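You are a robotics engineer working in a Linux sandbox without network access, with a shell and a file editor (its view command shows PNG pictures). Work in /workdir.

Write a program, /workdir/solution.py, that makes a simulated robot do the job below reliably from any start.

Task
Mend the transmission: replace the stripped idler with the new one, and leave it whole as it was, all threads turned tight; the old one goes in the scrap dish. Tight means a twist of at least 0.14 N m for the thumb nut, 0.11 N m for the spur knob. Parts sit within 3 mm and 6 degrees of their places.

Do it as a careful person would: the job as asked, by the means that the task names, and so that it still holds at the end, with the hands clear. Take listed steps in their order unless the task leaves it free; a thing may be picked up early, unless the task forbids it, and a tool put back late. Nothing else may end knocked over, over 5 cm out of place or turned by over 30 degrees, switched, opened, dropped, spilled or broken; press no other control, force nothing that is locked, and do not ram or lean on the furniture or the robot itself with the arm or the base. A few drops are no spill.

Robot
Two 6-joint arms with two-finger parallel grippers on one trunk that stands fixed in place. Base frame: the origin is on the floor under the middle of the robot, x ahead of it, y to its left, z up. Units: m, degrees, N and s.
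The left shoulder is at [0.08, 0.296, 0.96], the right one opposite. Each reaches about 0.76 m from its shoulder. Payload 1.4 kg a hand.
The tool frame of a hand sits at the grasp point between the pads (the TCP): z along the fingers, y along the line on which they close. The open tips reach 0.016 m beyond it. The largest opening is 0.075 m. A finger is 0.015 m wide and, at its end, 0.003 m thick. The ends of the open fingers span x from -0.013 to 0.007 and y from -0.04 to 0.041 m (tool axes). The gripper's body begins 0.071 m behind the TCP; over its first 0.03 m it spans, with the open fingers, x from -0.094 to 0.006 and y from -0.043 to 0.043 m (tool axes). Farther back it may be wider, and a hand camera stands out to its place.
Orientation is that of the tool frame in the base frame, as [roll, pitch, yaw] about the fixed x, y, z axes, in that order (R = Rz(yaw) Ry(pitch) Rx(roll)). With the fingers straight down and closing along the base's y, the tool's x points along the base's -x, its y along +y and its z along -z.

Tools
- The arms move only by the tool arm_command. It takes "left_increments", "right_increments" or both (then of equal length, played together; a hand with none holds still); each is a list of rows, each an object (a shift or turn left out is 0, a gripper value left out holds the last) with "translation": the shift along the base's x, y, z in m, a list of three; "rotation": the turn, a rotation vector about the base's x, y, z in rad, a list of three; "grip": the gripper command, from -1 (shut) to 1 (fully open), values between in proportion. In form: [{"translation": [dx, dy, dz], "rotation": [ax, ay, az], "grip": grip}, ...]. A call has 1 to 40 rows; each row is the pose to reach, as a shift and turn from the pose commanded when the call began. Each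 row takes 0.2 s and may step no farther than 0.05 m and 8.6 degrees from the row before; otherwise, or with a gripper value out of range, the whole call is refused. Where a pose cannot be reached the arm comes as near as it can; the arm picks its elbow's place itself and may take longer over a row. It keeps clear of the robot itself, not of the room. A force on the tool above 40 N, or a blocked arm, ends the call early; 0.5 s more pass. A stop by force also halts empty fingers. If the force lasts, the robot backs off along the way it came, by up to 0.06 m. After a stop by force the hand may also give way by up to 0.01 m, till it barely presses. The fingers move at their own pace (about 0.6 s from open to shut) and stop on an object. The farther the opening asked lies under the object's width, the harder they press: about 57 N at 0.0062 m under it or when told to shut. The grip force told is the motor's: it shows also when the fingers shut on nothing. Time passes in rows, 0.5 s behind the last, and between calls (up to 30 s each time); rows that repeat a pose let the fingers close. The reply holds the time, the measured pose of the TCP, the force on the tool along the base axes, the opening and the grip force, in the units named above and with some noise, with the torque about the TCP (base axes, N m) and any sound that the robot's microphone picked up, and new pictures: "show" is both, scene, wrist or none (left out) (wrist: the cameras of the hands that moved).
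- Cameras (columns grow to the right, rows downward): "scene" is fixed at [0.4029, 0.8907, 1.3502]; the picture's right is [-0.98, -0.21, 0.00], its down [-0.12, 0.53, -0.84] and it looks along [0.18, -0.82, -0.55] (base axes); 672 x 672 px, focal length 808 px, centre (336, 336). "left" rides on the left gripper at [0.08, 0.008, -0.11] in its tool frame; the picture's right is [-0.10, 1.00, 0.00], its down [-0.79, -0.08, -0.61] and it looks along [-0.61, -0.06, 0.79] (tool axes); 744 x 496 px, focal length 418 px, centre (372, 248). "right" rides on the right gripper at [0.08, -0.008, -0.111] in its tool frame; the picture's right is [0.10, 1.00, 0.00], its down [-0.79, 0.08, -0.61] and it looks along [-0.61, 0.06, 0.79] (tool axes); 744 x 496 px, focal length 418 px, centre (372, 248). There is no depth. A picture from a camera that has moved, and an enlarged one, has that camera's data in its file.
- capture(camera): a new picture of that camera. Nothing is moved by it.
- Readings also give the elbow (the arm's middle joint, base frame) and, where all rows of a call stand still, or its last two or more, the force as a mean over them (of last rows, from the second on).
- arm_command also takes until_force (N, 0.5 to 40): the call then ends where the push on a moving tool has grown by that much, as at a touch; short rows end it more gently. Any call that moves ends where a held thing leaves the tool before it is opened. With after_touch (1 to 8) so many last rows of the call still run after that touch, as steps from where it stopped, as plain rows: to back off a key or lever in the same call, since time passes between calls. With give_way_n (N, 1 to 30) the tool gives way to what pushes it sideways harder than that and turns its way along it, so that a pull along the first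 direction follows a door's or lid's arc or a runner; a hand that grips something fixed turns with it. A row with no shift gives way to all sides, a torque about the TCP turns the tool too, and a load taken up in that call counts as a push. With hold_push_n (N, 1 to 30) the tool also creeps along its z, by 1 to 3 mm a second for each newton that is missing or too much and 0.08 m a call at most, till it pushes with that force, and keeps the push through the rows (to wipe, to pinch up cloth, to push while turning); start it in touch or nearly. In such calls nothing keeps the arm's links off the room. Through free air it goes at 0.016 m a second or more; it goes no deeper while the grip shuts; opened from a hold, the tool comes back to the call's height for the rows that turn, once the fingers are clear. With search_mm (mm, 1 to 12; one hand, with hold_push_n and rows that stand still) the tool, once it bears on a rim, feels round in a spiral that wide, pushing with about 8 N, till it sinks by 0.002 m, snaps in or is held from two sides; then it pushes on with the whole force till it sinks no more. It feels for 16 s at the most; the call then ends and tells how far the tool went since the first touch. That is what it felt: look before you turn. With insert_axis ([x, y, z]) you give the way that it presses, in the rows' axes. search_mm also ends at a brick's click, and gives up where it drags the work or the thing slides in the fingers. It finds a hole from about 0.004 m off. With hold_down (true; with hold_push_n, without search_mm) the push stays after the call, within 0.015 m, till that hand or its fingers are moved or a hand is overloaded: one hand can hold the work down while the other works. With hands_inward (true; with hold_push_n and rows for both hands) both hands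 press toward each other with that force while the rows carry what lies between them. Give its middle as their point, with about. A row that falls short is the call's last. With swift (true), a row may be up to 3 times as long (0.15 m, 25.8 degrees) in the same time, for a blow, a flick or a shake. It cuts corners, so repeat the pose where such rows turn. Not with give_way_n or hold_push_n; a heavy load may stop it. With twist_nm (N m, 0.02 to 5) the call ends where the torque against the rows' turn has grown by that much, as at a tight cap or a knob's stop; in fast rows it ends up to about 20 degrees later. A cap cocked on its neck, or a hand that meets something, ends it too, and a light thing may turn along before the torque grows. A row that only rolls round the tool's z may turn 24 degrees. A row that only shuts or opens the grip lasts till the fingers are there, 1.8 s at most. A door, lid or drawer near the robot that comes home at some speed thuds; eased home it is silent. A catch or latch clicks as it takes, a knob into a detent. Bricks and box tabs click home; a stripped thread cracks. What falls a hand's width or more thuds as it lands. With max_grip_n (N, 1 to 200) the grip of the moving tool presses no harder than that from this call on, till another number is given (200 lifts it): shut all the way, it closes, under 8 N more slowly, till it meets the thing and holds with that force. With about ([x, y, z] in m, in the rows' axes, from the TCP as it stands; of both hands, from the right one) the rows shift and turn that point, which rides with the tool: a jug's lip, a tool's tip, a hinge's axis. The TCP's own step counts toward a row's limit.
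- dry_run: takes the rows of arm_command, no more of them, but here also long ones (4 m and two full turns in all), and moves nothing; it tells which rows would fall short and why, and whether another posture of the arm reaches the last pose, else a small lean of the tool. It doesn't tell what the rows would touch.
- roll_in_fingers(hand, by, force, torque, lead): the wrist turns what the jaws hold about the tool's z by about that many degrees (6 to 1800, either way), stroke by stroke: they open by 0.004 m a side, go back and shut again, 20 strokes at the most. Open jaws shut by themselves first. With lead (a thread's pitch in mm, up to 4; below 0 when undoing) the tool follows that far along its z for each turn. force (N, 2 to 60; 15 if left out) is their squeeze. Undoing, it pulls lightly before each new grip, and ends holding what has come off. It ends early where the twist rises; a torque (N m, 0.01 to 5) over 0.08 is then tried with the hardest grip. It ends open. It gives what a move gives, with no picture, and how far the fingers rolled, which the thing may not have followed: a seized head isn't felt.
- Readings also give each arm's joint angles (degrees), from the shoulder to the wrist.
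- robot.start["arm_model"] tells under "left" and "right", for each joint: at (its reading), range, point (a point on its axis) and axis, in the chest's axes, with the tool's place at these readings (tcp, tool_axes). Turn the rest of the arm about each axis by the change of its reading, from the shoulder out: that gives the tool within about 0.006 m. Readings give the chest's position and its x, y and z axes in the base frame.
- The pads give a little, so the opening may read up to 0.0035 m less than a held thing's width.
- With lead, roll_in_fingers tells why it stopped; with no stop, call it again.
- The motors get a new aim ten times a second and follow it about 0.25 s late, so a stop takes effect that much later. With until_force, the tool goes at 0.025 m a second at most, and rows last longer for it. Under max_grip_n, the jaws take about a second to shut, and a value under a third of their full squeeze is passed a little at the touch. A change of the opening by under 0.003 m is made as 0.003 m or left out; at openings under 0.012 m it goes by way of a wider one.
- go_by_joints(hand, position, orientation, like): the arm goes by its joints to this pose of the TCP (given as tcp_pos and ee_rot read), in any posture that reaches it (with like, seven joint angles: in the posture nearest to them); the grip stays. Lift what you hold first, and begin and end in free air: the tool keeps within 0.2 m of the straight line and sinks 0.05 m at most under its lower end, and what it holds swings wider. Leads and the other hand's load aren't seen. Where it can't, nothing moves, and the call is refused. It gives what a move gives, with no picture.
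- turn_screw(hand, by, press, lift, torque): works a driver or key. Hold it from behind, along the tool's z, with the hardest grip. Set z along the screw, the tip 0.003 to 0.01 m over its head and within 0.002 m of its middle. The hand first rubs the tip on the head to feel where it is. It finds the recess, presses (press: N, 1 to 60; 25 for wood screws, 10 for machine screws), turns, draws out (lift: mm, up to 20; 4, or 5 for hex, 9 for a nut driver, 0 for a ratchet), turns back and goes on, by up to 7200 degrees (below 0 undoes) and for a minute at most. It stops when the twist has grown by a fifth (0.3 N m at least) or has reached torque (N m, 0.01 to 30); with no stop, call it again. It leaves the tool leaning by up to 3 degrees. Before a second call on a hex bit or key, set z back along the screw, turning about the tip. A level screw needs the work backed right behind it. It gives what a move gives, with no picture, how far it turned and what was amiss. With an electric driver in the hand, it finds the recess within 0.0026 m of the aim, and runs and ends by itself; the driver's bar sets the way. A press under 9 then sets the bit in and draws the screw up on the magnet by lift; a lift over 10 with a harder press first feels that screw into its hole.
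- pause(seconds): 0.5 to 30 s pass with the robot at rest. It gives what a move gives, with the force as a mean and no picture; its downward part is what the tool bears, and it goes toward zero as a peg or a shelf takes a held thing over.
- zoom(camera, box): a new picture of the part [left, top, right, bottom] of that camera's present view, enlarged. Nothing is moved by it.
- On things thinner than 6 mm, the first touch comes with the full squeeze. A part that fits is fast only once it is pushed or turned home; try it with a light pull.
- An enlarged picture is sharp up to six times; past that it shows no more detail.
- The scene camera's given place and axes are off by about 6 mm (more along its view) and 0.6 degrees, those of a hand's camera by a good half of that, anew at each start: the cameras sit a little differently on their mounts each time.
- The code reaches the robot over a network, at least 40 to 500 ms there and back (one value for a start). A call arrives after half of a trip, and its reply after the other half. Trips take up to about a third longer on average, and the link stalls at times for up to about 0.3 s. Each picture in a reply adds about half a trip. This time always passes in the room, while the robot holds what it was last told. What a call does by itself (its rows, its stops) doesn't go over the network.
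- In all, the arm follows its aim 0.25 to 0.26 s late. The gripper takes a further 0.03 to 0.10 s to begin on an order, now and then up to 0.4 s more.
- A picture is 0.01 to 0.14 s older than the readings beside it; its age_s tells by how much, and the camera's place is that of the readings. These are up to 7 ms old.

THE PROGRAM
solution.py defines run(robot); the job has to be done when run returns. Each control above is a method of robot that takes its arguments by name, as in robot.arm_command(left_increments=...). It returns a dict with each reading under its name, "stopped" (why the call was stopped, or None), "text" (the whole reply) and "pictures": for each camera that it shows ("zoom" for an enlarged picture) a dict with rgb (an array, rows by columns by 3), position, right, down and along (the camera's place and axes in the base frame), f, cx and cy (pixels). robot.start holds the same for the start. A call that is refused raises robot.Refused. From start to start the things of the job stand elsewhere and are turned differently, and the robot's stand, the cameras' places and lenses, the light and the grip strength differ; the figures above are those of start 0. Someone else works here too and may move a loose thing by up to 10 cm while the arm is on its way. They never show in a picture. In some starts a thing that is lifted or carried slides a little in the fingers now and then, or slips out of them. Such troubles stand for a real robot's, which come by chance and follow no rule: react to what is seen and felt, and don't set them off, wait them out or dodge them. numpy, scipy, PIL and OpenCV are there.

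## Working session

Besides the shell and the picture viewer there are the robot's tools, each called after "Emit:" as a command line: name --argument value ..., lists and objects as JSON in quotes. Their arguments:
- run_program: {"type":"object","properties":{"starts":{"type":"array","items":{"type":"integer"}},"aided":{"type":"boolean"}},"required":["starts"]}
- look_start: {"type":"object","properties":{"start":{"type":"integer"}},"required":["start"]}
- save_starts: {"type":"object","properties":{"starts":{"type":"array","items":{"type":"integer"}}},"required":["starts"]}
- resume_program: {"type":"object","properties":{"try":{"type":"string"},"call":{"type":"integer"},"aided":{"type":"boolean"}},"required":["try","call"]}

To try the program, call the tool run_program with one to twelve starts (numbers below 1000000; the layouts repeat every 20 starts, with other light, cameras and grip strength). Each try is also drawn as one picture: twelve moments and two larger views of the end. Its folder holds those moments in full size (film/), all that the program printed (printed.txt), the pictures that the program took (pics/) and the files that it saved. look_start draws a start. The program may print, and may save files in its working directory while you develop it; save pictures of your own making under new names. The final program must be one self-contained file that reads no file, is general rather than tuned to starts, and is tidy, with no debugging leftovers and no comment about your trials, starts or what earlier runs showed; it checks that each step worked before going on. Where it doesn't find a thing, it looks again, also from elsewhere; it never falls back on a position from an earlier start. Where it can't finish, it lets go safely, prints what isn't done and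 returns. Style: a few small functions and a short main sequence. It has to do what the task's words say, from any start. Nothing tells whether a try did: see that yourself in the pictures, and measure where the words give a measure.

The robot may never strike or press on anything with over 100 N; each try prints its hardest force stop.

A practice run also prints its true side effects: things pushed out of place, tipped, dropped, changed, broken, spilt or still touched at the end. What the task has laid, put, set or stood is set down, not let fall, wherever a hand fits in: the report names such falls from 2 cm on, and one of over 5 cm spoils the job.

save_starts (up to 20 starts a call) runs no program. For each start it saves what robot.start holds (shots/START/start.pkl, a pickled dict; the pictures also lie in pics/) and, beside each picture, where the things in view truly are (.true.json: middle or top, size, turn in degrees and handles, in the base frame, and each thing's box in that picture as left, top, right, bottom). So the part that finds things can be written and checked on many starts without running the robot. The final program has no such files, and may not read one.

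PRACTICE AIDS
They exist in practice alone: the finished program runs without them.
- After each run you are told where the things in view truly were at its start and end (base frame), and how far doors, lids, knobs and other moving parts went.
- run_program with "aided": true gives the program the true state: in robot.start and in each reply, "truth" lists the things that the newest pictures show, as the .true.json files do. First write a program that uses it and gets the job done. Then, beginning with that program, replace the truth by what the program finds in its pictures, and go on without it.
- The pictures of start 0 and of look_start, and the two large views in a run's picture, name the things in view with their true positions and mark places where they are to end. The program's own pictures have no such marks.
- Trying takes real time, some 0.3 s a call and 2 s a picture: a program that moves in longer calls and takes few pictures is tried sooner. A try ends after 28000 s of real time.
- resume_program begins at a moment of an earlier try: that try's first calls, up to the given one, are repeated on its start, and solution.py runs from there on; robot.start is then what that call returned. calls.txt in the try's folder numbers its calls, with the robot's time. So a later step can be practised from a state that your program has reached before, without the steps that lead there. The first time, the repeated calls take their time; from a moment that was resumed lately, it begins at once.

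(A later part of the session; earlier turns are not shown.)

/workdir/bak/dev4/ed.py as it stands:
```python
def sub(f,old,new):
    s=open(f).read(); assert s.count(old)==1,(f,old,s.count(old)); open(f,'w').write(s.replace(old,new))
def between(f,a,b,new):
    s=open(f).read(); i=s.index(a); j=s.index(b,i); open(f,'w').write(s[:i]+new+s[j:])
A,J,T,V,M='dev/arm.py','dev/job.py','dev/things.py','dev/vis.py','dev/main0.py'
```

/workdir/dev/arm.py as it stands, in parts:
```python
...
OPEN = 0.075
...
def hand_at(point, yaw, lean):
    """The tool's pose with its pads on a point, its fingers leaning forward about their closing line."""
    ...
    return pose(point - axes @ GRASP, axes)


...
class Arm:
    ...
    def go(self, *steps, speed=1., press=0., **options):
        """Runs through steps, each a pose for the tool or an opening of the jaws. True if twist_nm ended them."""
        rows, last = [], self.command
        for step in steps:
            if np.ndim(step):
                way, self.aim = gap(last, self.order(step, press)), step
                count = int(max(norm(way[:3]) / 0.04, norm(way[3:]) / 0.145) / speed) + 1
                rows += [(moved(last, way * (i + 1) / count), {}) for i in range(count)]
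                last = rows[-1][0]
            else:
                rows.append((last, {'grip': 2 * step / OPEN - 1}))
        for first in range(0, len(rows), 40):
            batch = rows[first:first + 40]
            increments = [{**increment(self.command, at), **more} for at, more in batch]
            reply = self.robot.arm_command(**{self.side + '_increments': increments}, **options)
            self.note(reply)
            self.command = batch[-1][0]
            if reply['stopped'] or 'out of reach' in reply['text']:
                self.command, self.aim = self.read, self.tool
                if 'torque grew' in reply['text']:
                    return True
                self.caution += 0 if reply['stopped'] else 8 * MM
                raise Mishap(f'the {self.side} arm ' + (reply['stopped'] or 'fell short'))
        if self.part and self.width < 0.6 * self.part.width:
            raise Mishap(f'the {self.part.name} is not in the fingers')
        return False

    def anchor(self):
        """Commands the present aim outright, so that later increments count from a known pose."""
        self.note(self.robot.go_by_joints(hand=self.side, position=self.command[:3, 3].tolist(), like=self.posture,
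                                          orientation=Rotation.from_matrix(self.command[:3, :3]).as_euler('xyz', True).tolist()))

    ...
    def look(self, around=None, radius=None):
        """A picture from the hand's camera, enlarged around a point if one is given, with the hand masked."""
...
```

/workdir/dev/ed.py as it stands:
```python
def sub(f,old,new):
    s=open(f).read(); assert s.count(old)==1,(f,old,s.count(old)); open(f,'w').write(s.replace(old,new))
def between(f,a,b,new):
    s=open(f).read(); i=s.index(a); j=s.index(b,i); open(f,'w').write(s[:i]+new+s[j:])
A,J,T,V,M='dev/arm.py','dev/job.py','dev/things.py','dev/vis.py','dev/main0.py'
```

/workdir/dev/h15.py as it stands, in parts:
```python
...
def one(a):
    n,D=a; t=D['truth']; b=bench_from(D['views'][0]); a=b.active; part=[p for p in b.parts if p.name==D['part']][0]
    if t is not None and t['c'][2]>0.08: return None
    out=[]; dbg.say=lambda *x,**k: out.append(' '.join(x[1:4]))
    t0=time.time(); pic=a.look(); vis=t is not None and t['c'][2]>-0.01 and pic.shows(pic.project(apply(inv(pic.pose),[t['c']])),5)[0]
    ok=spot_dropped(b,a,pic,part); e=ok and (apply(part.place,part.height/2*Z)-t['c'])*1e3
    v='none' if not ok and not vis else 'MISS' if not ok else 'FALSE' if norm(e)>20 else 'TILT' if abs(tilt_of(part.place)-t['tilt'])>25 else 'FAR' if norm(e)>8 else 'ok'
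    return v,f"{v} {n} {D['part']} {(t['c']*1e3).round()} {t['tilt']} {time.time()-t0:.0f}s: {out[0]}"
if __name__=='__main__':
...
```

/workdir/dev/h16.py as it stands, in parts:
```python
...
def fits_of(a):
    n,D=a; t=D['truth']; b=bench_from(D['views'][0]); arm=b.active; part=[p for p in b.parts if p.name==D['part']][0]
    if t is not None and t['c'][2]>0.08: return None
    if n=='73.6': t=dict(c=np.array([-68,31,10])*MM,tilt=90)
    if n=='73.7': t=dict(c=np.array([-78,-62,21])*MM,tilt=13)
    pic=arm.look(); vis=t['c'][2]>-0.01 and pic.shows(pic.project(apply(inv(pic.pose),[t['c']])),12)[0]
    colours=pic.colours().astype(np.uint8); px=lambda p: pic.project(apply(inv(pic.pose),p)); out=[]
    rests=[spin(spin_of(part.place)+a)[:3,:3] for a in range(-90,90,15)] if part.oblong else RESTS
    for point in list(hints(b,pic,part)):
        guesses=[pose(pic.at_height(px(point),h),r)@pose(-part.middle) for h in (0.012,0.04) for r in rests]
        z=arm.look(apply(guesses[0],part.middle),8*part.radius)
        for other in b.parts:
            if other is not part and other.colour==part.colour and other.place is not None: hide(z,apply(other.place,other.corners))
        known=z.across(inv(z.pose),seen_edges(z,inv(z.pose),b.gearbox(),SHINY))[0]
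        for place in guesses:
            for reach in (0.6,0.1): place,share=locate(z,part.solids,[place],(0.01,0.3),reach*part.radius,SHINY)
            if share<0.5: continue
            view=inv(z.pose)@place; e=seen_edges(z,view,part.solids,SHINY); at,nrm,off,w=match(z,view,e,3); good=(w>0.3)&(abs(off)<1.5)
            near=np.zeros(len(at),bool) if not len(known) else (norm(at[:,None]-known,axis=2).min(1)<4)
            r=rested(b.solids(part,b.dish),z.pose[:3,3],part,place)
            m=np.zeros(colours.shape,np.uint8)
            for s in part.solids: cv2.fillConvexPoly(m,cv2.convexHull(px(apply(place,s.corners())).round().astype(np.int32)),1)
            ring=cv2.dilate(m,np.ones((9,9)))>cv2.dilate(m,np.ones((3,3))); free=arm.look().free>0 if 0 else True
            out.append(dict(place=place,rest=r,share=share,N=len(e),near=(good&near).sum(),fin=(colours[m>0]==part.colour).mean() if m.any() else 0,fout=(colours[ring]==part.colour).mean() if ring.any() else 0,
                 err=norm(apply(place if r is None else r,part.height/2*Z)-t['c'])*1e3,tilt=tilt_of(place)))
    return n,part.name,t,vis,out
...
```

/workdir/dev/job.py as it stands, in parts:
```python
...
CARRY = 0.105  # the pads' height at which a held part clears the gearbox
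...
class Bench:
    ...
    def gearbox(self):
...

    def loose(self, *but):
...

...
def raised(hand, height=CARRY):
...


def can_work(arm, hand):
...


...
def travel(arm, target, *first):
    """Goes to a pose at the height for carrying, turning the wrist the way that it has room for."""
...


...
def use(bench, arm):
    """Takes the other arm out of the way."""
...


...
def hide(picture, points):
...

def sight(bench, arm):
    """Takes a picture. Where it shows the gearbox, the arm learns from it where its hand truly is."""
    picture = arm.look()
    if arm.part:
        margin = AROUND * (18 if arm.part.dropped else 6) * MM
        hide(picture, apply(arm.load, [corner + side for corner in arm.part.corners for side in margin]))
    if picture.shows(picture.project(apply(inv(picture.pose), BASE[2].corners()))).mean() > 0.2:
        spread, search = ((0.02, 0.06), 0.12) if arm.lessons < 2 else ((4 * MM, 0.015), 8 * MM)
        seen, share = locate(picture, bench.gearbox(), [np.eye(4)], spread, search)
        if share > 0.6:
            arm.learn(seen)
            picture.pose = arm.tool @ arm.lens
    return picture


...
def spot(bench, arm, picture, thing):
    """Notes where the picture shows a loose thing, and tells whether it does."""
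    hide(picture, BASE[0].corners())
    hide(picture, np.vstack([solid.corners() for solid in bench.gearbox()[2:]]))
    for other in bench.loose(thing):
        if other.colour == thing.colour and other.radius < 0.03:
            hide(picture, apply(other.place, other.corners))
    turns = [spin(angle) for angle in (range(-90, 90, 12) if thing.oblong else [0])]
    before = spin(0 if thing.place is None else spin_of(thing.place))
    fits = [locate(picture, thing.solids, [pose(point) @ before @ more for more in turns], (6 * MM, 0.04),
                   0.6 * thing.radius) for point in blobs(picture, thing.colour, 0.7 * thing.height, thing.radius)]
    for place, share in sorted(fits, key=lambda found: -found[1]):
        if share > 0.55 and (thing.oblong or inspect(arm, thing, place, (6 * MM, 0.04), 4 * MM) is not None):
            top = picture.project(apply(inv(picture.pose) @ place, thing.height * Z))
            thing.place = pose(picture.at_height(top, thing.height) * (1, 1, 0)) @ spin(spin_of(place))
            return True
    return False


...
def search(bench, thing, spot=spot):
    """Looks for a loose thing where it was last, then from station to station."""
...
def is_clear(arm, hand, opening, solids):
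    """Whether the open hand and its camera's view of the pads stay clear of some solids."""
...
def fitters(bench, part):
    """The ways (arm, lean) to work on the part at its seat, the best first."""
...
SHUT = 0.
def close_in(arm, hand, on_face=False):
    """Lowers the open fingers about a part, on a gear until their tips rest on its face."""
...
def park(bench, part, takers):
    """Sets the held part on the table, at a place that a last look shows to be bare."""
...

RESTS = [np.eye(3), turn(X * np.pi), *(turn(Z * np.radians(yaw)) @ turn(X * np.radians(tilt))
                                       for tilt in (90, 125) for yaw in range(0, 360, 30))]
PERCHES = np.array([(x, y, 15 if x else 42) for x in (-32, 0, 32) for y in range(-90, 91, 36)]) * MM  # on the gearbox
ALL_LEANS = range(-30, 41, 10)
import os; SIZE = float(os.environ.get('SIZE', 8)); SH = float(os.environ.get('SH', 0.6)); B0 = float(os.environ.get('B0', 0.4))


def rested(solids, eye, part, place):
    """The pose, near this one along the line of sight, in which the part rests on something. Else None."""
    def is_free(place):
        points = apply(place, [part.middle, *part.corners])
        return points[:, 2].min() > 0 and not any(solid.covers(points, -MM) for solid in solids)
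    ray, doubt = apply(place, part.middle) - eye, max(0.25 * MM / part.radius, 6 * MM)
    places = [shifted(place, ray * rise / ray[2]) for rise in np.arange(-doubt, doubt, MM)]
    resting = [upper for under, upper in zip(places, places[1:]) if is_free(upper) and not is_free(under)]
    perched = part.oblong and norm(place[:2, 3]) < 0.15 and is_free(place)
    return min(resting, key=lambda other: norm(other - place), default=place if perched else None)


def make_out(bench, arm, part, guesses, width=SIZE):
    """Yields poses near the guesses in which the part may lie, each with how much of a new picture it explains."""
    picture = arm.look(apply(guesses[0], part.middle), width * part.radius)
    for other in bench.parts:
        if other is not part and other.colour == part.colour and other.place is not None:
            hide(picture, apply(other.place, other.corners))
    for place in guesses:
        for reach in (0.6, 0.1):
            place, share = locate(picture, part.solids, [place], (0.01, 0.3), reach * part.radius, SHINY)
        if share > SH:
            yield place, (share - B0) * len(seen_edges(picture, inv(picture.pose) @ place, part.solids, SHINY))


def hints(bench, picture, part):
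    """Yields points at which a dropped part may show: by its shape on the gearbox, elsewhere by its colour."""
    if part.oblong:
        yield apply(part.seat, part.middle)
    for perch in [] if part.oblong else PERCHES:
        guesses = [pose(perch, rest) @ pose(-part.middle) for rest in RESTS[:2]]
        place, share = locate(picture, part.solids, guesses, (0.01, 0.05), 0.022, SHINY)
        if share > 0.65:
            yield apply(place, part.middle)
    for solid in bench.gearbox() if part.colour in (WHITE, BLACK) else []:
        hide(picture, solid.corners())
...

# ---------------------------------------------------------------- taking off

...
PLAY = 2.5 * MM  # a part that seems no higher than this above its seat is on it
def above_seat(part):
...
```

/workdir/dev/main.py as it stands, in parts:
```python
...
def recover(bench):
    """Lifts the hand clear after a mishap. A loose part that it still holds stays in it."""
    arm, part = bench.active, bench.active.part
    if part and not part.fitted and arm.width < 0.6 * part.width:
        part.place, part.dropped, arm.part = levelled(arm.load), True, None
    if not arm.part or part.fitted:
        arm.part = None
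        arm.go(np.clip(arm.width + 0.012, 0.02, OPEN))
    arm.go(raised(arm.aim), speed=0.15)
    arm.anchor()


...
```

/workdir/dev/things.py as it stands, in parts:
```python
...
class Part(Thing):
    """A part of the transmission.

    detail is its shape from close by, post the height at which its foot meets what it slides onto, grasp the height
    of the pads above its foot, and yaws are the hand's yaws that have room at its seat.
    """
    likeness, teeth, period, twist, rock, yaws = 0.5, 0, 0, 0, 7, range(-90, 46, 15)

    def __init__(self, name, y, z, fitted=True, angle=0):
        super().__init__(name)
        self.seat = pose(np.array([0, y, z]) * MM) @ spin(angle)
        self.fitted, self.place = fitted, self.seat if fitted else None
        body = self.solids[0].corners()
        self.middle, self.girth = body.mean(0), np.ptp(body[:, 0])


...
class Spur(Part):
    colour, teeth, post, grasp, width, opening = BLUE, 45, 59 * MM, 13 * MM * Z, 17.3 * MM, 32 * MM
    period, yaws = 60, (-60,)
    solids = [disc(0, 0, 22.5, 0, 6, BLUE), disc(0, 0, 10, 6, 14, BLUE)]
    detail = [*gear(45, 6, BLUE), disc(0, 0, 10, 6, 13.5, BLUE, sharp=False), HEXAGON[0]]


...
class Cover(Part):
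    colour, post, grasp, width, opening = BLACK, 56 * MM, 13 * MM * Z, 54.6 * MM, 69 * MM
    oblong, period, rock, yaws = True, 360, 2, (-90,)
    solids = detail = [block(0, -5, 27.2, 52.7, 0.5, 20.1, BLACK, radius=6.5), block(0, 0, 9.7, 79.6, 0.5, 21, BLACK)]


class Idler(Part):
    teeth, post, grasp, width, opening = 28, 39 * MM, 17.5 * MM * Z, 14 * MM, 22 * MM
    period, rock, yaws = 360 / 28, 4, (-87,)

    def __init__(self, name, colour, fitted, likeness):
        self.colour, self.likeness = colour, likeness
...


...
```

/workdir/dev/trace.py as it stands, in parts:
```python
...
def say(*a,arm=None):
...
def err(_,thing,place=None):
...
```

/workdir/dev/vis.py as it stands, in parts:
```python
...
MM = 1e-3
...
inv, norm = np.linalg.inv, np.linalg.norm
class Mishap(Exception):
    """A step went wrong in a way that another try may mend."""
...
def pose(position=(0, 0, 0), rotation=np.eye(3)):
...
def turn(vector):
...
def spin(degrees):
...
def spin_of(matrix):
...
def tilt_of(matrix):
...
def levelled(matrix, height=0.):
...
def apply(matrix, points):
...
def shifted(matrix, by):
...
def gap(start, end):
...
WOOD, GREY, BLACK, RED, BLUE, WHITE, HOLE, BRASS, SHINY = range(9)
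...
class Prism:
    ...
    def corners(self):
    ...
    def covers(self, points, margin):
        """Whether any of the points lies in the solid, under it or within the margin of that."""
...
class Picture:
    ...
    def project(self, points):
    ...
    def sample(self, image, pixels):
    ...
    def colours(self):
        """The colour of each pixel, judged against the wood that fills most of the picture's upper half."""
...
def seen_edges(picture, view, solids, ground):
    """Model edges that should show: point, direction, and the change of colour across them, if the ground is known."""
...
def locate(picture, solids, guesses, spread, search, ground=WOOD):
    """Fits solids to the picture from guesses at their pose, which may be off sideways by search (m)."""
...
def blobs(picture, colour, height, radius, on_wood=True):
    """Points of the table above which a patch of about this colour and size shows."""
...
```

```bash
cd /workdir; cat > /tmp/e.py <<'E'
import sys; sys.path.insert(0,'dev')
from ed import *
between(J,"RESTS = [","# ---------------------------------------------------------------- taking off",'''PERCHES = np.array([(x, y, 15 if x else 42) for x in (-32, 0, 32) for y in range(-90, 91, 36)]) * MM  # on the gearbox
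ALL_LEANS = range(-30, 41, 10)


def rests(part):
    """The ways in which a part may have come to lie, as rotations."""
    if part.oblong:
        return [spin(spin_of(part.place) + yaw)[:3, :3] for yaw in range(-90, 90, 15)]
    sideways = [turn(Z * yaw) @ turn(X * tilt) for tilt, yaw in np.radians(list(product(part.tilts, range(0, 360, 30))))]
    return [np.eye(3), turn(X * np.pi), *sideways]


def rested(bench, eye, part, place):
    """The pose, near this one along the line of sight, in which the part rests on the table or the gearbox, or None."""
    def is_free(place):
        points = apply(place, [part.middle, *part.corners])
        return points[:, 2].min() > 0 and not any(solid.covers(points, -MM) for solid in solids)
    solids, ray, doubt = bench.gearbox(), apply(place, part.middle) - eye, max(0.25 * MM / part.radius, 6 * MM)
    places = [shifted(place, ray * rise / ray[2]) for rise in np.arange(-doubt, doubt, MM)]
    resting = [upper for under, upper in zip(places, places[1:]) if is_free(upper) and not is_free(under)]
    perched = part.oblong and norm(place[:2, 3]) < 0.15 and is_free(place)
    return min(resting, key=lambda other: norm(other - place), default=place if perched else None)


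def make_out(bench, arm, part, guesses):
    """Yields poses near the guesses in which the part may lie, each with how much of a new picture it explains."""
    picture = arm.look(apply(guesses[0], part.middle), 8 * part.radius)
    hide_lookalikes(bench, picture, part)
    for place in guesses:
        for reach in (0.6, 0.1):
            place, share = locate(picture, part.solids, [place], (0.01, 0.3), reach * part.radius, SHINY)
        score = (share - 0.4) * len(seen_edges(picture, inv(picture.pose) @ place, part.solids, SHINY))
        if share > 0.55 and score > 18:
            yield place, score


def hints(bench, picture, part):
    """Yields points at which a dropped part may show: by its shape on the gearbox, elsewhere by its colour."""
    yield apply(part.seat, part.middle)
    for perch in [] if part.oblong else PERCHES:
        guesses = [pose(perch, rest) @ pose(-part.middle) for rest in rests(part)[:2]]
        place, share = locate(picture, part.solids, guesses, (0.01, 0.05), 0.022, SHINY)
        if share > 0.65:
            yield apply(place, part.middle)
    hide_lookalikes(bench, picture, part)
    for solid in bench.gearbox() if part.colour in (WHITE, BLACK) else []:
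        hide(picture, solid.corners())
    yield from (point + 0.01 * Z for point in blobs(picture, part.colour, 0.01, part.radius, False) if point[0] < 0.1)


def spot_dropped(bench, arm, picture, part):
    """Notes where the picture shows a part, on its post or lying anyhow, and tells whether it does."""
    tint, fits = (picture.colours() == part.colour).astype(np.float32), []
    for point in hints(bench, picture, part):
        ray = (point - picture.pose[:3, 3]) / (point - picture.pose[:3, 3])[2]
        guesses = [pose(point + rise * ray, rest) @ pose(-part.middle) for rise in (0, 0.02) for rest in rests(part)]
        for seen, score in make_out(bench, arm, part, guesses):
            inner = picture.project(apply(inv(picture.pose) @ seen, [(part.corners + part.middle) / 2]))
            place = rested(bench, picture.pose[:3, 3], part, seen)
            if place is not None and picture.sample(tint, inner).mean() > 0.3:
                fits.append((place, score * (1 + 0.25 * place[:2, 2] @ part.place[:2, 2])))
    say('fits', *[f'{apply(f[0], part.middle) * 1e3} {tilt_of(f[0]):.0f} {f[1]:.0f};' for f in sorted(fits, key=lambda f: -f[1])[:5]])  # dev
    part.place = max(fits, key=lambda found: found[1], default=[part.place])[0]
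    return bool(fits)


def body_grip(part, yaw, lean):
    """The tool's pose that has the pads on the widest of a part, however that lies."""
    return raised(hand_at(apply(part.place, part.middle), yaw, lean), 10 * MM)


def best_turn(bench, part, opening):
    """An arm, a yaw and a lean to take the part with, and the lean that then has it nearest to upright."""
    def badness(plan):
        yaw, lean, then = plan
        held = inv(body_grip(part, yaw, lean)) @ part.place
        askew = abs(held[1, 2]) * norm(held[1, :2])
        return tilt_of(body_grip(part, yaw, then) @ held) + 100 * askew + 0.1 * (abs(lean - 20) + abs(then - 20) + abs(yaw) / 3)
    yaws = [(spin_of(part.place) + side) % 360 - 180 for side in (90, 270)] if part.oblong else range(-120, 121, 10)
    plans = [min(product([yaw], [lean], ALL_LEANS), key=badness) for yaw in yaws for lean in ALL_LEANS]
    solids = bench.solids(part, bench.dish)
    for slack, (yaw, lean, then), arm in product((0, 0.008, 0.025), sorted(plans, key=badness), bench.arms):
        hand = body_grip(part, yaw, lean)
        if is_clear(arm, shifted(hand, slack * Z), opening, solids) and can_work(arm, hand):
            return arm, yaw, lean, then
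    raise Mishap(f'the {part.name} is out of reach')


def turn_over(bench, part):
    """Takes a part that is hard to get at, and puts it where there is room, as upright as the wrist allows."""
    opening, part.dropped = min(part.girth + 16 * MM, OPEN), True
    arm, yaw, lean, arm.lean = best_turn(bench, part, opening)
    say('turn over', part.name, arm.side, yaw, lean, arm.lean)  # dev
    travel(use(bench, arm), shifted(body_grip(part, yaw, lean), 0.04 * Z), opening)
    found = next(make_out(bench, arm, part, [part.place]), None)
    if found is None:
        raise Mishap(f'the {part.name} does not show from close by')
    part.place = found[0]
    say('close up', apply(part.place, part.middle) * 1e3, tilt_of(part.place), found[1], err(bench, part))  # dev
    close_in(arm, shifted(body_grip(part, yaw, lean), 4 * MM * Z), on_face=True)
    arm.go(SHUT, max_grip_n=50)
    say('body grip', arm=arm)  # dev
    hand = body_grip(part, yaw, arm.lean)
    lying = hand @ inv(arm.tool) @ part.place
    foot = levelled(lying @ pose(part.middle), apply(lying, part.corners)[:, 2].min())
    arm.part, arm.held = part, inv(hand) @ foot
    arm.go(raised(arm.aim, CARRY + 0.025), speed=0.3)
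    park(bench, part, fitters(bench, part))
    part.place = part.place @ inv(foot) @ lying


def rescue(bench, part):
    """Finds a dropped part, and turns it over unless it stands on its post or on the table."""
    search(bench, part, spot_dropped)
    tilt = tilt_of(part.place)
    if tilt < 12 and norm(gap(part.seat, part.place)[:2]) < 5 * MM:
        part.place, part.fitted, part.dropped = shifted(part.seat, Z * max(above_seat(part), 2 * PLAY)), True, False
    elif tilt < 12 and part.place[2, 3] < 4 * MM:
        part.place, part.dropped = levelled(part.place), False
    elif tilt > 110 and not part.tilts:
        raise Mishap(f'the {part.name} lies upside down, and is too flat to be turned over')
    else:
        turn_over(bench, part)


''')
sub(J,"""    for other in bench.loose(thing):
        if other.colour == thing.colour and other.radius < 0.03:
            hide(picture, apply(other.place, other.corners))
""","""    for other in bench.loose(thing):
        if other.colour == thing.colour and other.radius < 0.03:
            hide(picture, apply(other.place, other.corners))
""")
sub(J,"def sight(bench, arm):",'''def hide_lookalikes(bench, picture, thing):
    for other in (*bench.parts, bench.dish):
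        if other is not thing and other.colour == thing.colour and other.place is not None:
            hide(picture, apply(other.place, other.corners))


def sight(bench, arm):''')
sub(T,"likeness, teeth, period, twist, rock, yaws = 0.5, 0, 0, 0, 7, range(-90, 46, 15)","likeness, teeth, period, twist, rock, yaws, tilts = 0.5, 0, 0, 0, 7, range(-90, 46, 15), (90,)")
sub(T,"period, yaws = 60, (-60,)","period, yaws, tilts = 60, (-60,), ()")
sub(T,"oblong, period, rock, yaws = True, 360, 2, (-90,)","oblong, period, rock, yaws, tilts = True, 360, 2, (-90,), ()")
sub(T,"period, rock, yaws = 360 / 28, 4, (-87,)","period, rock, yaws, tilts = 360 / 28, 4, (-87,), (90, 125)")
sub(A,"""        if self.part and self.width < 0.6 * self.part.width:
""","""        if self.part and self.is_empty():
""")
sub(A,"    def anchor(self):",'''    def is_empty(self):
        return self.width < (4 * MM if self.part.dropped else 0.6 * self.part.width)

    def anchor(self):''')
sub('dev/main.py',"arm.width < 0.6 * part.width","arm.is_empty()")
sub(J,"np.radians(list(product(part.tilts, range(0, 360, 30))))]","product(np.radians(part.tilts), np.radians(range(0, 360, 30)))]")
sub('dev/h15.py',"    out=[];","""    if n=='73.6': t=dict(c=np.array([-68,31,10])*MM,tilt=90)
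    if n=='73.7': t=dict(c=np.array([-78,-62,21])*MM,tilt=13)
    out=[];""")
sub('dev/h15.py',"    return v,f","""    if ok:
        try: a,*plan=best_turn(b,part,min(part.girth+16*MM,OPEN)); out[0]+=f' PLAN {a.side} {np.round(plan)}'
        except Mishap as m: v+='-NOPLAN'
    return v,f""")
E
python3 /tmp/e.py; cd dev; export OMP_NUM_THREADS=1 OPENBLAS_NUM_THREADS=1; python3 h15.py | cut -c1-190
```

```text
MISS 73.0 new idler [-41. -80.  22.] 90 5s: 
MISS 74.9 stripped idler [-41. -42.  28.] 29 10s: 
TILT 75.7 cover [-96.  30.  22.] 172 3s: [-92.  26.  23.] 9 91; PLAN left [-50.  30.  20.]
ok-NOPLAN 76.2 spur knob [-27.  68.  15.] 180 12s: [-26.  68.  15.] 179 35; [-25.  68.  15.] 179 35; [-27.  68.  18.] 159 32;
FALSE 76.6 right thumb nut [ -54.  258. -730.] 90 7s: [-11.  24.  73.] 83 24; [-1. 32. 59.] 89 22; PLAN left [ 70  40 -30]
TILT 76.7 cover [-110.  -27.   18.] 163 3s: [-108.  -31.   19.] 17 67; PLAN left [-63.  20.  20.]
MISS 76.8 stripped idler [ -75. -138.   11.] 125 8s: 
ok-NOPLAN 79.0 new idler [-128. -117.    9.] 0 15s: [-128. -115.    8.] 9 34; [-128. -112.   15.] 180 28; [-129. -111.   16.] 170 27;
TILT-NOPLAN 79.2 new idler [-119.   29.    9.] 0 10s: [-120.   32.   15.] 178 24; [-119.   31.   16.] 165 23; [-119.   31.   15.] 125 22;
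MISS 79.7 cover [-88.  27.  21.] 159 4s: 
FALSE 79.8 stripped idler [-41. -47.  27.] 35 11s: [-40. -28.  29.] 92 23; [-39. -45.  30.] 142 20; [-36. -43.  31.] 86 19; PLAN left [-10  10 -30]
Counter({'ok': 45, 'none': 13, 'MISS': 4, 'TILT': 2, 'ok-NOPLAN': 2, 'FALSE': 2, 'TILT-NOPLAN': 1})
```

```bash
cd /workdir; ls; cat mk.py; wc -l dev/*.py; ls runs | tail -5
```

```text
__pycache__
bak
dev
kin.py
mk.py
mk.sh
mont.py
old
pics
runs
shots
solution.py
start0
"""mk.py main.py [run call]: builds solution.py for development; mk.py final: the tidy one"""
import sys,pickle,glob,base64,zlib,py_compile
R=lambda f:open(f'/workdir/dev/{f}').read()
main=sys.argv[1]
body=''.join(R(f) for f in ('vis.py','things.py','arm.py','job.py'))
if main=='final':
    s=''.join(l for l in (body+R('main.py')).splitlines(True) if not l.rstrip().endswith('# dev'))
else:
    s=body+''.join(R(f) for f in main.split(','))+R('trace.py')
    if len(sys.argv)>2:
        marks=pickle.load(open(glob.glob(f'/workdir/runs/{sys.argv[2]}*/trace.pkl')[0],'rb'))[2]
        m=[m for m in marks if m[1]==int(sys.argv[3])][-1]; print(m[:3])
        s+=f'RESUME=pickle.loads(zlib.decompress(base64.b64decode({base64.b64encode(zlib.compress(m[3]))!r})))\n'
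open('/workdir/solution.py','w').write(s); py_compile.compile('/workdir/solution.py',doraise=True)
   195 dev/arm.py
    32 dev/armerr.py
    27 dev/ba.py
    43 dev/dbg.py
    29 dev/drop.py
    16 dev/e1.py
    14 dev/e2.py
     8 dev/e3.py
    15 dev/e4.py
    26 dev/e5.py
    44 dev/e6.py
    13 dev/e7.py
     5 dev/ed.py
    32 dev/f1.py
    22 dev/f2.py
    21 dev/f3.py
    22 dev/f4.py
    13 dev/fing.py
    59 dev/fitmodel.py
    14 dev/g1.py
    21 dev/g2.py
    17 dev/g3.py
    14 dev/g4.py
    17 dev/g5.py
    29 dev/g6.py
    15 dev/g7.py
    17 dev/g8.py
    12 dev/g9.py
    11 dev/h1.py
    19 dev/h10.py
    30 dev/h11.py
    21 dev/h12.py
    14 dev/h13.py
    34 dev/h14.py
    22 dev/h15.py
    31 dev/h16.py
     8 dev/h17.py
    11 dev/h2.py
    26 dev/h3.py
    19 dev/h4.py
    14 dev/h5.py
    14 dev/h6.py
    20 dev/h7.py
    15 dev/h8.py
    14 dev/h9.py
   742 dev/job.py
    17 dev/lagan.py
    32 dev/lib0.py
    63 dev/main.py
    41 dev/main0.py
    12 dev/model.py
    19 dev/parts0.py
    48 dev/pfit.py
     8 dev/pio.py
    88 dev/things.py
    76 dev/trace.py
   313 dev/vis.py
    32 dev/x1.py
     4 dev/x11.py
    57 dev/x12.py
    10 dev/x2.py
    57 dev/x3.py
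     9 dev/x4.py
    25 dev/x5.py
    21 dev/x6.py
    38 dev/x7.py
    12 dev/x8.py
    19 dev/x9.py
  2858 total
039_start75
039_start76
039_start77
039_start78
039_start79
```

```bash
cd /workdir; cat dev/vis.py dev/things.py
```

```text
"""Replaces the stripped idler of the transmission and puts the transmission together again.

Shapes are given in mm; all else is in m. Poses are 4 x 4 matrices in the gearbox's frame, whose origin lies on the
table under the middle of the cover, with y toward the shaft and z up.
"""
from itertools import islice, product

import cv2
import numpy as np
from scipy.spatial.transform import Rotation

MM = 1e-3
X, Y, Z = np.eye(3)
inv, norm = np.linalg.inv, np.linalg.norm


class Mishap(Exception):
    """A step went wrong in a way that another try may mend."""


# ---------------------------------------------------------------- poses

def pose(position=(0, 0, 0), rotation=np.eye(3)):
    matrix = np.eye(4)
    matrix[:3, :3], matrix[:3, 3] = rotation, position
    return matrix


def turn(vector):
    return Rotation.from_rotvec(vector).as_matrix()


def turn_of(matrix):
    return Rotation.from_matrix(matrix[:3, :3]).as_rotvec()


def spin(degrees):
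    return pose(rotation=turn(Z * np.radians(degrees)))


def spin_of(matrix):
    return np.degrees(np.arctan2(-matrix[0, 1], matrix[1, 1]))


def tilt_of(matrix):
    return np.degrees(np.arccos(np.clip(matrix[2, 2], -1, 1)))


def levelled(matrix, height=0.):
    return pose((*matrix[:2, 3], height)) @ spin(spin_of(matrix))


def apply(matrix, points):
    return np.asarray(points) @ matrix[:3, :3].T + matrix[:3, 3]


def shifted(matrix, by):
    return pose(by) @ matrix


def turned(matrix, about, degrees):
    return pose(about) @ spin(degrees) @ pose(-about) @ matrix


def gap(start, end):
    return np.r_[end[:3, 3] - start[:3, 3], turn_of(end @ inv(start))]


def moved(matrix, by):
    return pose(matrix[:3, 3] + by[:3], turn(by[3:]) @ matrix[:3, :3])


# ---------------------------------------------------------------- shapes

WOOD, GREY, BLACK, RED, BLUE, WHITE, HOLE, BRASS, SHINY = range(9)
# lightness, red against green, yellow against blue
COLOURS = np.array([(0, .2, .55), (0, 0, 0), (-1.2, 0, 0), (-.6, 1.6, .8), (-.8, -.7, -1.1),
                    (.2, 0, .05), (-1.8, 0, 0), (-.5, .3, .9), (np.nan,) * 3])


class Prism:
    """An upright convex solid with the colours of its top and its sides. If not sharp, it only hides others."""

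    def __init__(self, outline, low, high, top, side=None, sharp=True):
        self.outline, self.low, self.high = np.array(outline) * MM, low * MM, high * MM
        self.top, self.side, self.sharp = top, top if side is None else side, sharp
        self.sides = np.roll(self.outline, -1, 0) - self.outline
        outward = self.sides[:, ::-1] * (1, -1) / norm(self.sides, axis=1)[:, None]
        self.normals = np.vstack([Z, -Z, np.c_[outward, np.zeros(len(outward))]])
        self.offsets = np.r_[self.high, -self.low, (outward * self.outline).sum(1)]

    def placed(self, place):
        outline = apply(place, np.c_[self.outline, np.zeros(len(self.outline))])[:, :2]
        return Prism(outline / MM, (self.low + place[2, 3]) / MM, (self.high + place[2, 3]) / MM,
                     self.top, self.side, self.sharp)

    def corners(self):
        return np.vstack([np.c_[self.outline, np.full(len(self.outline), z)] for z in (self.low, self.high)])

    def covers(self, points, margin):
        """Whether any of the points lies in the solid, under it or within the margin of that."""
        return np.delete(points @ self.normals.T - self.offsets < margin, 1, axis=1).all(1).any()

    def hit(self, eye, rays):
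        """How far along each ray the solid is met, and the colour there."""
        rate = rays @ self.normals.T
        reach = (self.offsets - self.normals @ eye) / np.where(rate == 0, 1e-12, rate)
        entry = np.where(rate < 0, reach, -np.inf)
        near, far = entry.max(1), np.where(rate >= 0, reach, np.inf).min(1)
        return np.where((near < far) & (near > 0), near, np.inf), np.where(entry.argmax(1) == 0, self.top, self.side)

    def edges(self, eye, spacing):
        """Points on the rims and on the upright contours, with their directions."""
        lengths = norm(self.sides, axis=1)
        ends = np.cumsum(lengths)
        along = np.linspace(0, ends[-1], max(12, int(ends[-1] / spacing)), endpoint=False) + 1e-4
        i = np.searchsorted(ends, along)
        way = self.sides[i] / lengths[i, None]
        rim = self.outline[i] + way * (along - ends[i] + lengths[i])[:, None]
        levels = (self.high, self.low) if self.high - self.low > 0.5 * MM else (self.high,)
        rows = [np.c_[rim, np.full(len(rim), z), way, np.zeros(len(rim))] for z in levels]
        facing = self.normals[2:] @ eye > self.offsets[2:]
        heights = np.arange(self.low + spacing / 2, self.high, spacing)
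        rows += [[*corner, z, *Z] for corner in self.outline[facing != np.roll(facing, 1)] for z in heights]
        return np.vstack(rows)


SIGNS = ((1, 1), (-1, 1), (-1, -1), (1, -1))


def block(x, y, half_x, half_y, *rest, radius=0., **more):
    steps = np.linspace(0, 90, 5) if radius else [45]
    return Prism([(x + sx * (half_x - radius) + radius * np.cos(a), y + sy * (half_y - radius) + radius * np.sin(a))
                  for k, (sx, sy) in enumerate(SIGNS) for a in np.radians(np.add(steps, 90 * k))], *rest, **more)


def disc(x, y, radius, *rest, sides=32, **more):
    angles = np.linspace(0, 2 * np.pi, sides, endpoint=False)
    return Prism(np.c_[x + radius * np.cos(angles), y + radius * np.sin(angles)], *rest, **more)


def mark(x, y, radius, z, colour=SHINY, sides=40):
    return disc(x, y, radius, z, z + 0.02, colour, sides=sides)


def gear(teeth, height, colour):
    flank = np.array([(-1.3, 1.03, 0), (0, 0.76, 0), (1, 0.36, 0)]) + X * teeth / 2
    tooth = np.vstack([flank * (1, -1, 1), flank[::-1]])
    return [disc(0, 0, teeth / 2 - 1.2, 0, height, colour, SHINY, sharp=False),
            *(Prism(apply(spin(360 * k / teeth), tooth)[:, :2], 0, height, colour, SHINY) for k in range(teeth))]


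def cast(solids, eye, rays, ground):
    hits = [solid.hit(eye, rays) for solid in solids]
    depth, colour = np.array([h[0] for h in hits]), np.array([h[1] for h in hits])
    first = depth.argmin(0), np.arange(len(rays))
    return depth[first], np.where(np.isfinite(depth[first]), colour[first], ground)


# ---------------------------------------------------------------- pictures

class Picture:
    def __init__(self, shot):
        self.rgb, self.f = shot['rgb'], shot['f']
        self.centre = np.array([shot['cx'], shot['cy']]) - 0.5
        axes = np.c_[shot['right'], shot['down'], shot['along']]
        self.pose = pose(shot['position'], Rotation.from_matrix(axes).as_matrix())
        smooth = cv2.GaussianBlur(self.rgb.astype(np.float32), (0, 0), 0.8)
        r, g, b = np.moveaxis(smooth / (smooth.mean(2, keepdims=True) + 20), 2, 0)
        light = np.sqrt(smooth.mean(2) / np.percentile(smooth.mean(2), 70))
        self.features = np.dstack([2.5 * light, r - g, (r + g) / 2 - b]).astype(np.float32)
        self.free = np.ones(self.rgb.shape[:2], np.uint8)

    def project(self, points):
        return self.f * points[..., :2] / np.maximum(points[..., 2:], 1e-3) + self.centre

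    def rays(self, pixels):
        pixels = np.asarray(pixels, float)
        return np.concatenate([(pixels - self.centre) / self.f, np.ones_like(pixels[..., :1])], -1)

    def at_height(self, pixel, height):
        ray = self.pose[:3, :3] @ self.rays(pixel)
        return self.pose[:3, 3] + ray * (height - self.pose[2, 3]) / min(ray[2], -1e-3)

    def sample(self, image, pixels):
        pixels = pixels.astype(np.float32)
        return cv2.remap(image, pixels[..., 0], pixels[..., 1], cv2.INTER_LINEAR, borderMode=cv2.BORDER_REPLICATE)

    def shows(self, pixels, margin=3):
        inside = ((pixels > margin) & (pixels < np.array(self.free.shape[::-1]) - margin - 1)).all(-1)
        return inside & (self.sample(self.free, pixels.reshape(1, -1, 2))[0] > 0).reshape(inside.shape)

    def hide(self, points):
        """Masks the hull of points that are given in the camera's frame."""
        hull = cv2.convexHull(np.round(self.project(points).clip(-1e4, 1e4)).astype(np.int32))
        cv2.fillConvexPoly(self.free, hull, 0)
        cv2.polylines(self.free, [hull], True, 0, int(4 + self.f / 100))

    def across(self, view, edges):
        """Where edge points appear, and the picture's direction across each."""
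        at = self.project(apply(view, edges[:, :3]))
        way = self.project(apply(view, edges[:, :3] + 1e-4 * edges[:, 3:6])) - at
        return at, way[:, ::-1] * (1, -1) / (norm(way, axis=1)[:, None] + 1e-9)

    def colours(self):
        """The colour of each pixel, judged against the wood that fills most of the picture's upper half."""
        level = np.log(cv2.GaussianBlur(self.rgb.astype(np.float32), (0, 0), 1.) + 8)
        half = len(level) // 2
        r, g, b = np.moveaxis(level - np.median(level[:half][self.free[:half] > 0], axis=0), 2, 0)
        light, red, yellow = (r + g + b) / 3, r - g, (r + g) / 2 - b
        return np.select([red > 0.45, (yellow < -0.9) & (red < -0.4), (light < -0.3) & (yellow > 0.05), light < -0.65,
                          yellow < -0.22], [RED, BLUE, BRASS, BLACK, WHITE], WOOD)


def seen_edges(picture, view, solids, ground):
    """Model edges that should show: point, direction, and the change of colour across them, if the ground is known."""
    eye = inv(view)[:3, 3]
    spacing = np.clip(5 * norm(eye) / picture.f, 0.6 * MM, 3 * MM)
    edges = np.vstack([solid.edges(eye, spacing) for solid in solids if solid.sharp])
    at, normal = picture.across(view, edges)
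    keep = picture.shows(at)
    keep[keep] = cast(solids, eye, edges[keep, :3] - eye, ground)[0] > 0.997
    edges, at, normal = edges[keep], at[keep], normal[keep]
    before, after = (cast(solids, eye, picture.rays(at + s * normal) @ view[:3, :3], ground)[1] for s in (-1, 1))
    change = np.where(ground == SHINY, np.nan, COLOURS[after] - COLOURS[before])
    return np.c_[edges, change / (norm(change, axis=1)[:, None] + 1e-9)][change.any(1)]


def edge_strength(slopes, change):
    signed = (slopes * np.nan_to_num(change)).sum(-1)
    return np.where(np.isnan(change[..., 0]), norm(slopes, axis=-1), signed)


def match(picture, view, edges, reach):
    """For each edge point the offset in pixels of the likeliest edge in the picture, and its weight."""
    at, normal = picture.across(view, edges)
    steps = np.arange(-reach - 2, reach + 3)
    line, along = at[:, None] + steps[:, None] * normal[:, None], normal[:, None, ::-1] * (1, -1)
    profile = sum(picture.sample(picture.features, line + s * along) for s in (-1.5, 0, 1.5)) / 3
    strength = edge_strength(profile[:, 2:] - profile[:, :-2], edges[:, None, 6:])
    left, mid, right = strength[:, :-2], strength[:, 1:-1], strength[:, 2:]
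    merit = np.where((mid >= left) & (mid > right), mid, 0) * np.exp(-(steps[2:-2] / reach) ** 2)
    best = np.arange(len(edges)), merit.argmax(1)
    left, mid, right = left[best], mid[best], right[best]
    offset = steps[2:-2][best[1]] + np.clip((right - left) / (2 * (2 * mid - left - right) + 1e-9), -1, 1)
    return at, normal, offset, np.clip((mid - 0.03) / 0.08, 0, 1) * (merit[best] > 0) * picture.shows(at)


def best_shift(picture, view, edges, reach):
    """Turns the camera to the shift of the picture at which the model's edges match best; gives the score too."""
    if len(edges) < 20:
        return -1, view
    at, normal = picture.across(view, edges)
    step = max(1., reach / 16)
    smooth = cv2.GaussianBlur(picture.features, (0, 0), step)
    line = np.arange(-reach, reach + 1, step)
    shifts = np.stack(np.meshgrid(line, line), -1).reshape(-1, 2)
    pick = slice(None, None, 1 + len(at) // 300)
    before, after = (picture.sample(smooth, (at + s * step * normal)[pick, None] + shifts) for s in (-1, 1))
    score = np.tanh(edge_strength(after - before, edges[pick, None, 6:]) / 0.3).mean(0)
    shift = shifts[(score - 0.03 * (norm(shifts, axis=1) / reach) ** 2).argmax()]
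    old, new = picture.rays([at.mean(0), at.mean(0) + shift])
    return score.max(), pose(rotation=turn(np.cross(old, new) / norm(old) / norm(new))) @ view


def fit(picture, edges_from, guesses, pivot, spread, search):
    """The pose of a model in the camera's frame, and the share of its edges that were found.

    spread is how far a guess may be off (m, and rad about the pivot); search is the same in pixels.
    """
    starts = [(*best_shift(picture, guess, edges_from(guess), search), guess) for guess in guesses]
    _, view, guess = max(starts, key=lambda start: start[0])
    prior = np.diag(np.repeat(spread, 3) ** -2.)
    for reach in (10, 10, 7, 5, 4, 3, 3):
        if reach in (10, 4):
            edges = edges_from(view)
        if len(edges) < 20:
            return guess, 0.
        at, normal, offset, weight = match(picture, view, edges, reach)
        points, centre = apply(view, edges[:, :3]), apply(view, pivot)
        rate = np.c_[normal, -(normal * points[:, :2]).sum(1) / points[:, 2]] * (picture.f / points[:, 2:])
        rate = np.c_[rate, np.cross(points - centre, rate)]
        drift = np.r_[centre - apply(guess, pivot), turn_of(view @ inv(guess))]
        step = np.zeros(6)
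        for scale in (reach, reach / 2, reach / 3, reach / 4):
            trust = 0.1 * weight / (1 + ((offset - rate @ step) / scale) ** 2) ** 2
            step = np.linalg.solve(rate.T * trust @ rate + prior, rate.T @ (trust * offset) - prior @ drift)
        view = pose(centre + step[:3], turn(step[3:])) @ pose(-centre) @ view
    return view, np.mean((weight > 0.3) & (abs(offset - rate @ step) < 1.5))


def locate(picture, solids, guesses, spread, search, ground=WOOD):
    """Fits solids to the picture from guesses at their pose, which may be off sideways by search (m)."""
    pivot = Z * max(solid.high for solid in solids) * 0.7
    views = [inv(picture.pose) @ guess for guess in guesses]
    view, share = fit(picture, lambda view: seen_edges(picture, view, solids, ground), views, pivot, spread,
                      search * picture.f / norm(apply(views[0], pivot)))
    trace('locate', picture=picture, solids=solids, guesses=guesses, view=view, share=share, pivot=pivot, spread=spread, search=search, ground=ground)  # dev
    return picture.pose @ view, share


def blobs(picture, colour, height, radius, on_wood=True):
    """Points of the table above which a patch of about this colour and size shows."""
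    colours, seen, kernel = picture.colours(), picture.free > 0, np.ones((5, 5))
    mask = cv2.morphologyEx(((colours == colour) & seen).astype(np.uint8), cv2.MORPH_CLOSE, kernel)
    count, labels, stats, middles = cv2.connectedComponentsWithStats(mask)
    for label in range(1, count):
        point = picture.at_height(middles[label], height)
        depth = apply(inv(picture.pose), point)[2]
        if depth < 0.6 and 0.1 < stats[label, cv2.CC_STAT_AREA] * (depth / picture.f / radius) ** 2 / np.pi < 2.5:
            ring = (cv2.dilate((labels == label).astype(np.uint8), kernel, iterations=3) > mask) & seen
            if not on_wood or 2 * np.isin(colours[ring], (WOOD, BRASS)).sum() > ring.sum():
                yield point * (1, 1, 0)


# ---------------------------------------------------------------- the things

SHAFT = [disc(0, 30, radius, 24, top, SHINY, sides=12, sharp=False) for radius, top in ((7.5, 49), (5.5, 59), (3, 73))]
BASE = [block(0, -2, 45.7, 103.7, 0, 7.5, GREY, WOOD), block(0, -5, 39.5, 26.6, 9, 15.8, RED),
        block(0, -5, 27.2, 52.7, 9.3, 24.5, BLACK, radius=6.5), block(0, 0, 9.7, 79.6, 9.3, 24.5, BLACK),
        *(mark(35 * a, 93 * b - 2, 1.5, 10.8, HOLE, sides=12) for a, b in SIGNS),
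        *(disc(0, y, 3, 24, 56, SHINY, sides=12, sharp=False) for y in (70, -70)), *SHAFT,
        disc(0, -29, 23, 22, 32.2, BRASS, sides=16, sharp=False), disc(0, -29, 10, 32, 41.2, BRASS, sides=12, sharp=False)]
HEXAGON = [mark(0, 0, 9.4, 13.97), mark(0, 0, 6.08, 14, sides=6)]


class Thing:
    """A shape about the middle of its foot, the turn after which it is the same again, and where it was last."""
    oblong, fitted, dropped, place = False, False, False, None

    def __init__(self, name):
        self.name, self.corners = name, np.vstack([solid.corners() for solid in self.solids])
        self.radius, self.height = norm(self.corners[:, :2], axis=1).max(), self.corners[:, 2].max()

    def placed(self):
        return [solid.placed(self.place) for solid in self.solids]


class Dish(Thing):
    colour, oblong, solids = RED, True, [block(0, 0, 45, 60, 0, 25, RED, radius=8)]


class Part(Thing):
    """A part of the transmission.

    detail is its shape from close by, post the height at which its foot meets what it slides onto, grasp the height
    of the pads above its foot, and yaws are the hand's yaws that have room at its seat.
    """
    likeness, teeth, period, twist, rock, yaws, tilts = 0.5, 0, 0, 0, 7, range(-90, 46, 15), (90,)

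    def __init__(self, name, y, z, fitted=True, angle=0):
        super().__init__(name)
        self.seat = pose(np.array([0, y, z]) * MM) @ spin(angle)
        self.fitted, self.place = fitted, self.seat if fitted else None
        body = self.solids[0].corners()
        self.middle, self.girth = body.mean(0), np.ptp(body[:, 0])


class Knob(Part):
    colour, twist, post, grasp, width, opening = RED, 0.17, 73 * MM, 8 * MM * Z, 22.6 * MM, 37 * MM
    solids = [disc(0, 0, 11.6, 0, 12.3, RED), disc(0, 0, 8.4, 12.3, 14, RED), mark(0, 0, 2.7, -0.1, HOLE)]
    detail = [mark(0, 0, 11.3, 12.5), mark(0, 0, 8.4, 14)]


class Spur(Part):
    colour, teeth, post, grasp, width, opening = BLUE, 45, 59 * MM, 13 * MM * Z, 17.3 * MM, 32 * MM
    period, yaws, tilts = 60, (-60,), ()
    solids = [disc(0, 0, 22.5, 0, 6, BLUE), disc(0, 0, 10, 6, 14, BLUE)]
    detail = [*gear(45, 6, BLUE), disc(0, 0, 10, 6, 13.5, BLUE, sharp=False), HEXAGON[0]]


class Nut(Part):
    colour, twist, post, grasp, width, opening = WHITE, 0.2, 56 * MM, 10.5 * MM * Z, 18.7 * MM, 33 * MM
    solids = [disc(0, 0, 9.4, 4.3, 14.9, WHITE, WOOD), disc(0, 0, 6.6, 0, 4.3, WOOD),
              *(mark(0, 0, 3.25, z, HOLE) for z in (-0.1, 15))]
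    detail = [mark(0, 0, 9.25, 14.97), mark(0, 0, 3.25, 15)]


class Cover(Part):
    colour, post, grasp, width, opening = BLACK, 56 * MM, 13 * MM * Z, 54.6 * MM, 69 * MM
    oblong, period, rock, yaws, tilts = True, 360, 2, (-90,), ()
    solids = detail = [block(0, -5, 27.2, 52.7, 0.5, 20.1, BLACK, radius=6.5), block(0, 0, 9.7, 79.6, 0.5, 21, BLACK)]


class Idler(Part):
    teeth, post, grasp, width, opening = 28, 39 * MM, 17.5 * MM * Z, 14 * MM, 22 * MM
    period, rock, yaws, tilts = 360 / 28, 4, (-87,), (90, 125)

    def __init__(self, name, colour, fitted, likeness):
        self.colour, self.likeness = colour, likeness
        self.solids = [disc(0, 0, 14.2, 0, 10, colour), disc(0, 0, 7.5, 10, 18.9, colour),
                       *(mark(0, 0, 3.1, z, HOLE) for z in (-0.1, 19))]
        self.detail = [*gear(28, 10, colour), disc(0, 0, 7.5, 10, 18.4, colour, sharp=False),
                       mark(0, 0, 5.54, 18.97), mark(0, 0, 3.1, 19)]
        super().__init__(name, 7, 22.2, fitted, self.period / 2)


def make_parts():
    return [Knob('spur knob', 30, 63), Spur('spur gear', 30, 49), Nut('left thumb nut', 70, 46),
            Nut('right thumb nut', -70, 46), Cover('cover', 0, 25),
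            Idler('stripped idler', BRASS, True, 0.35), Idler('new idler', WHITE, False, 0.5)]
```

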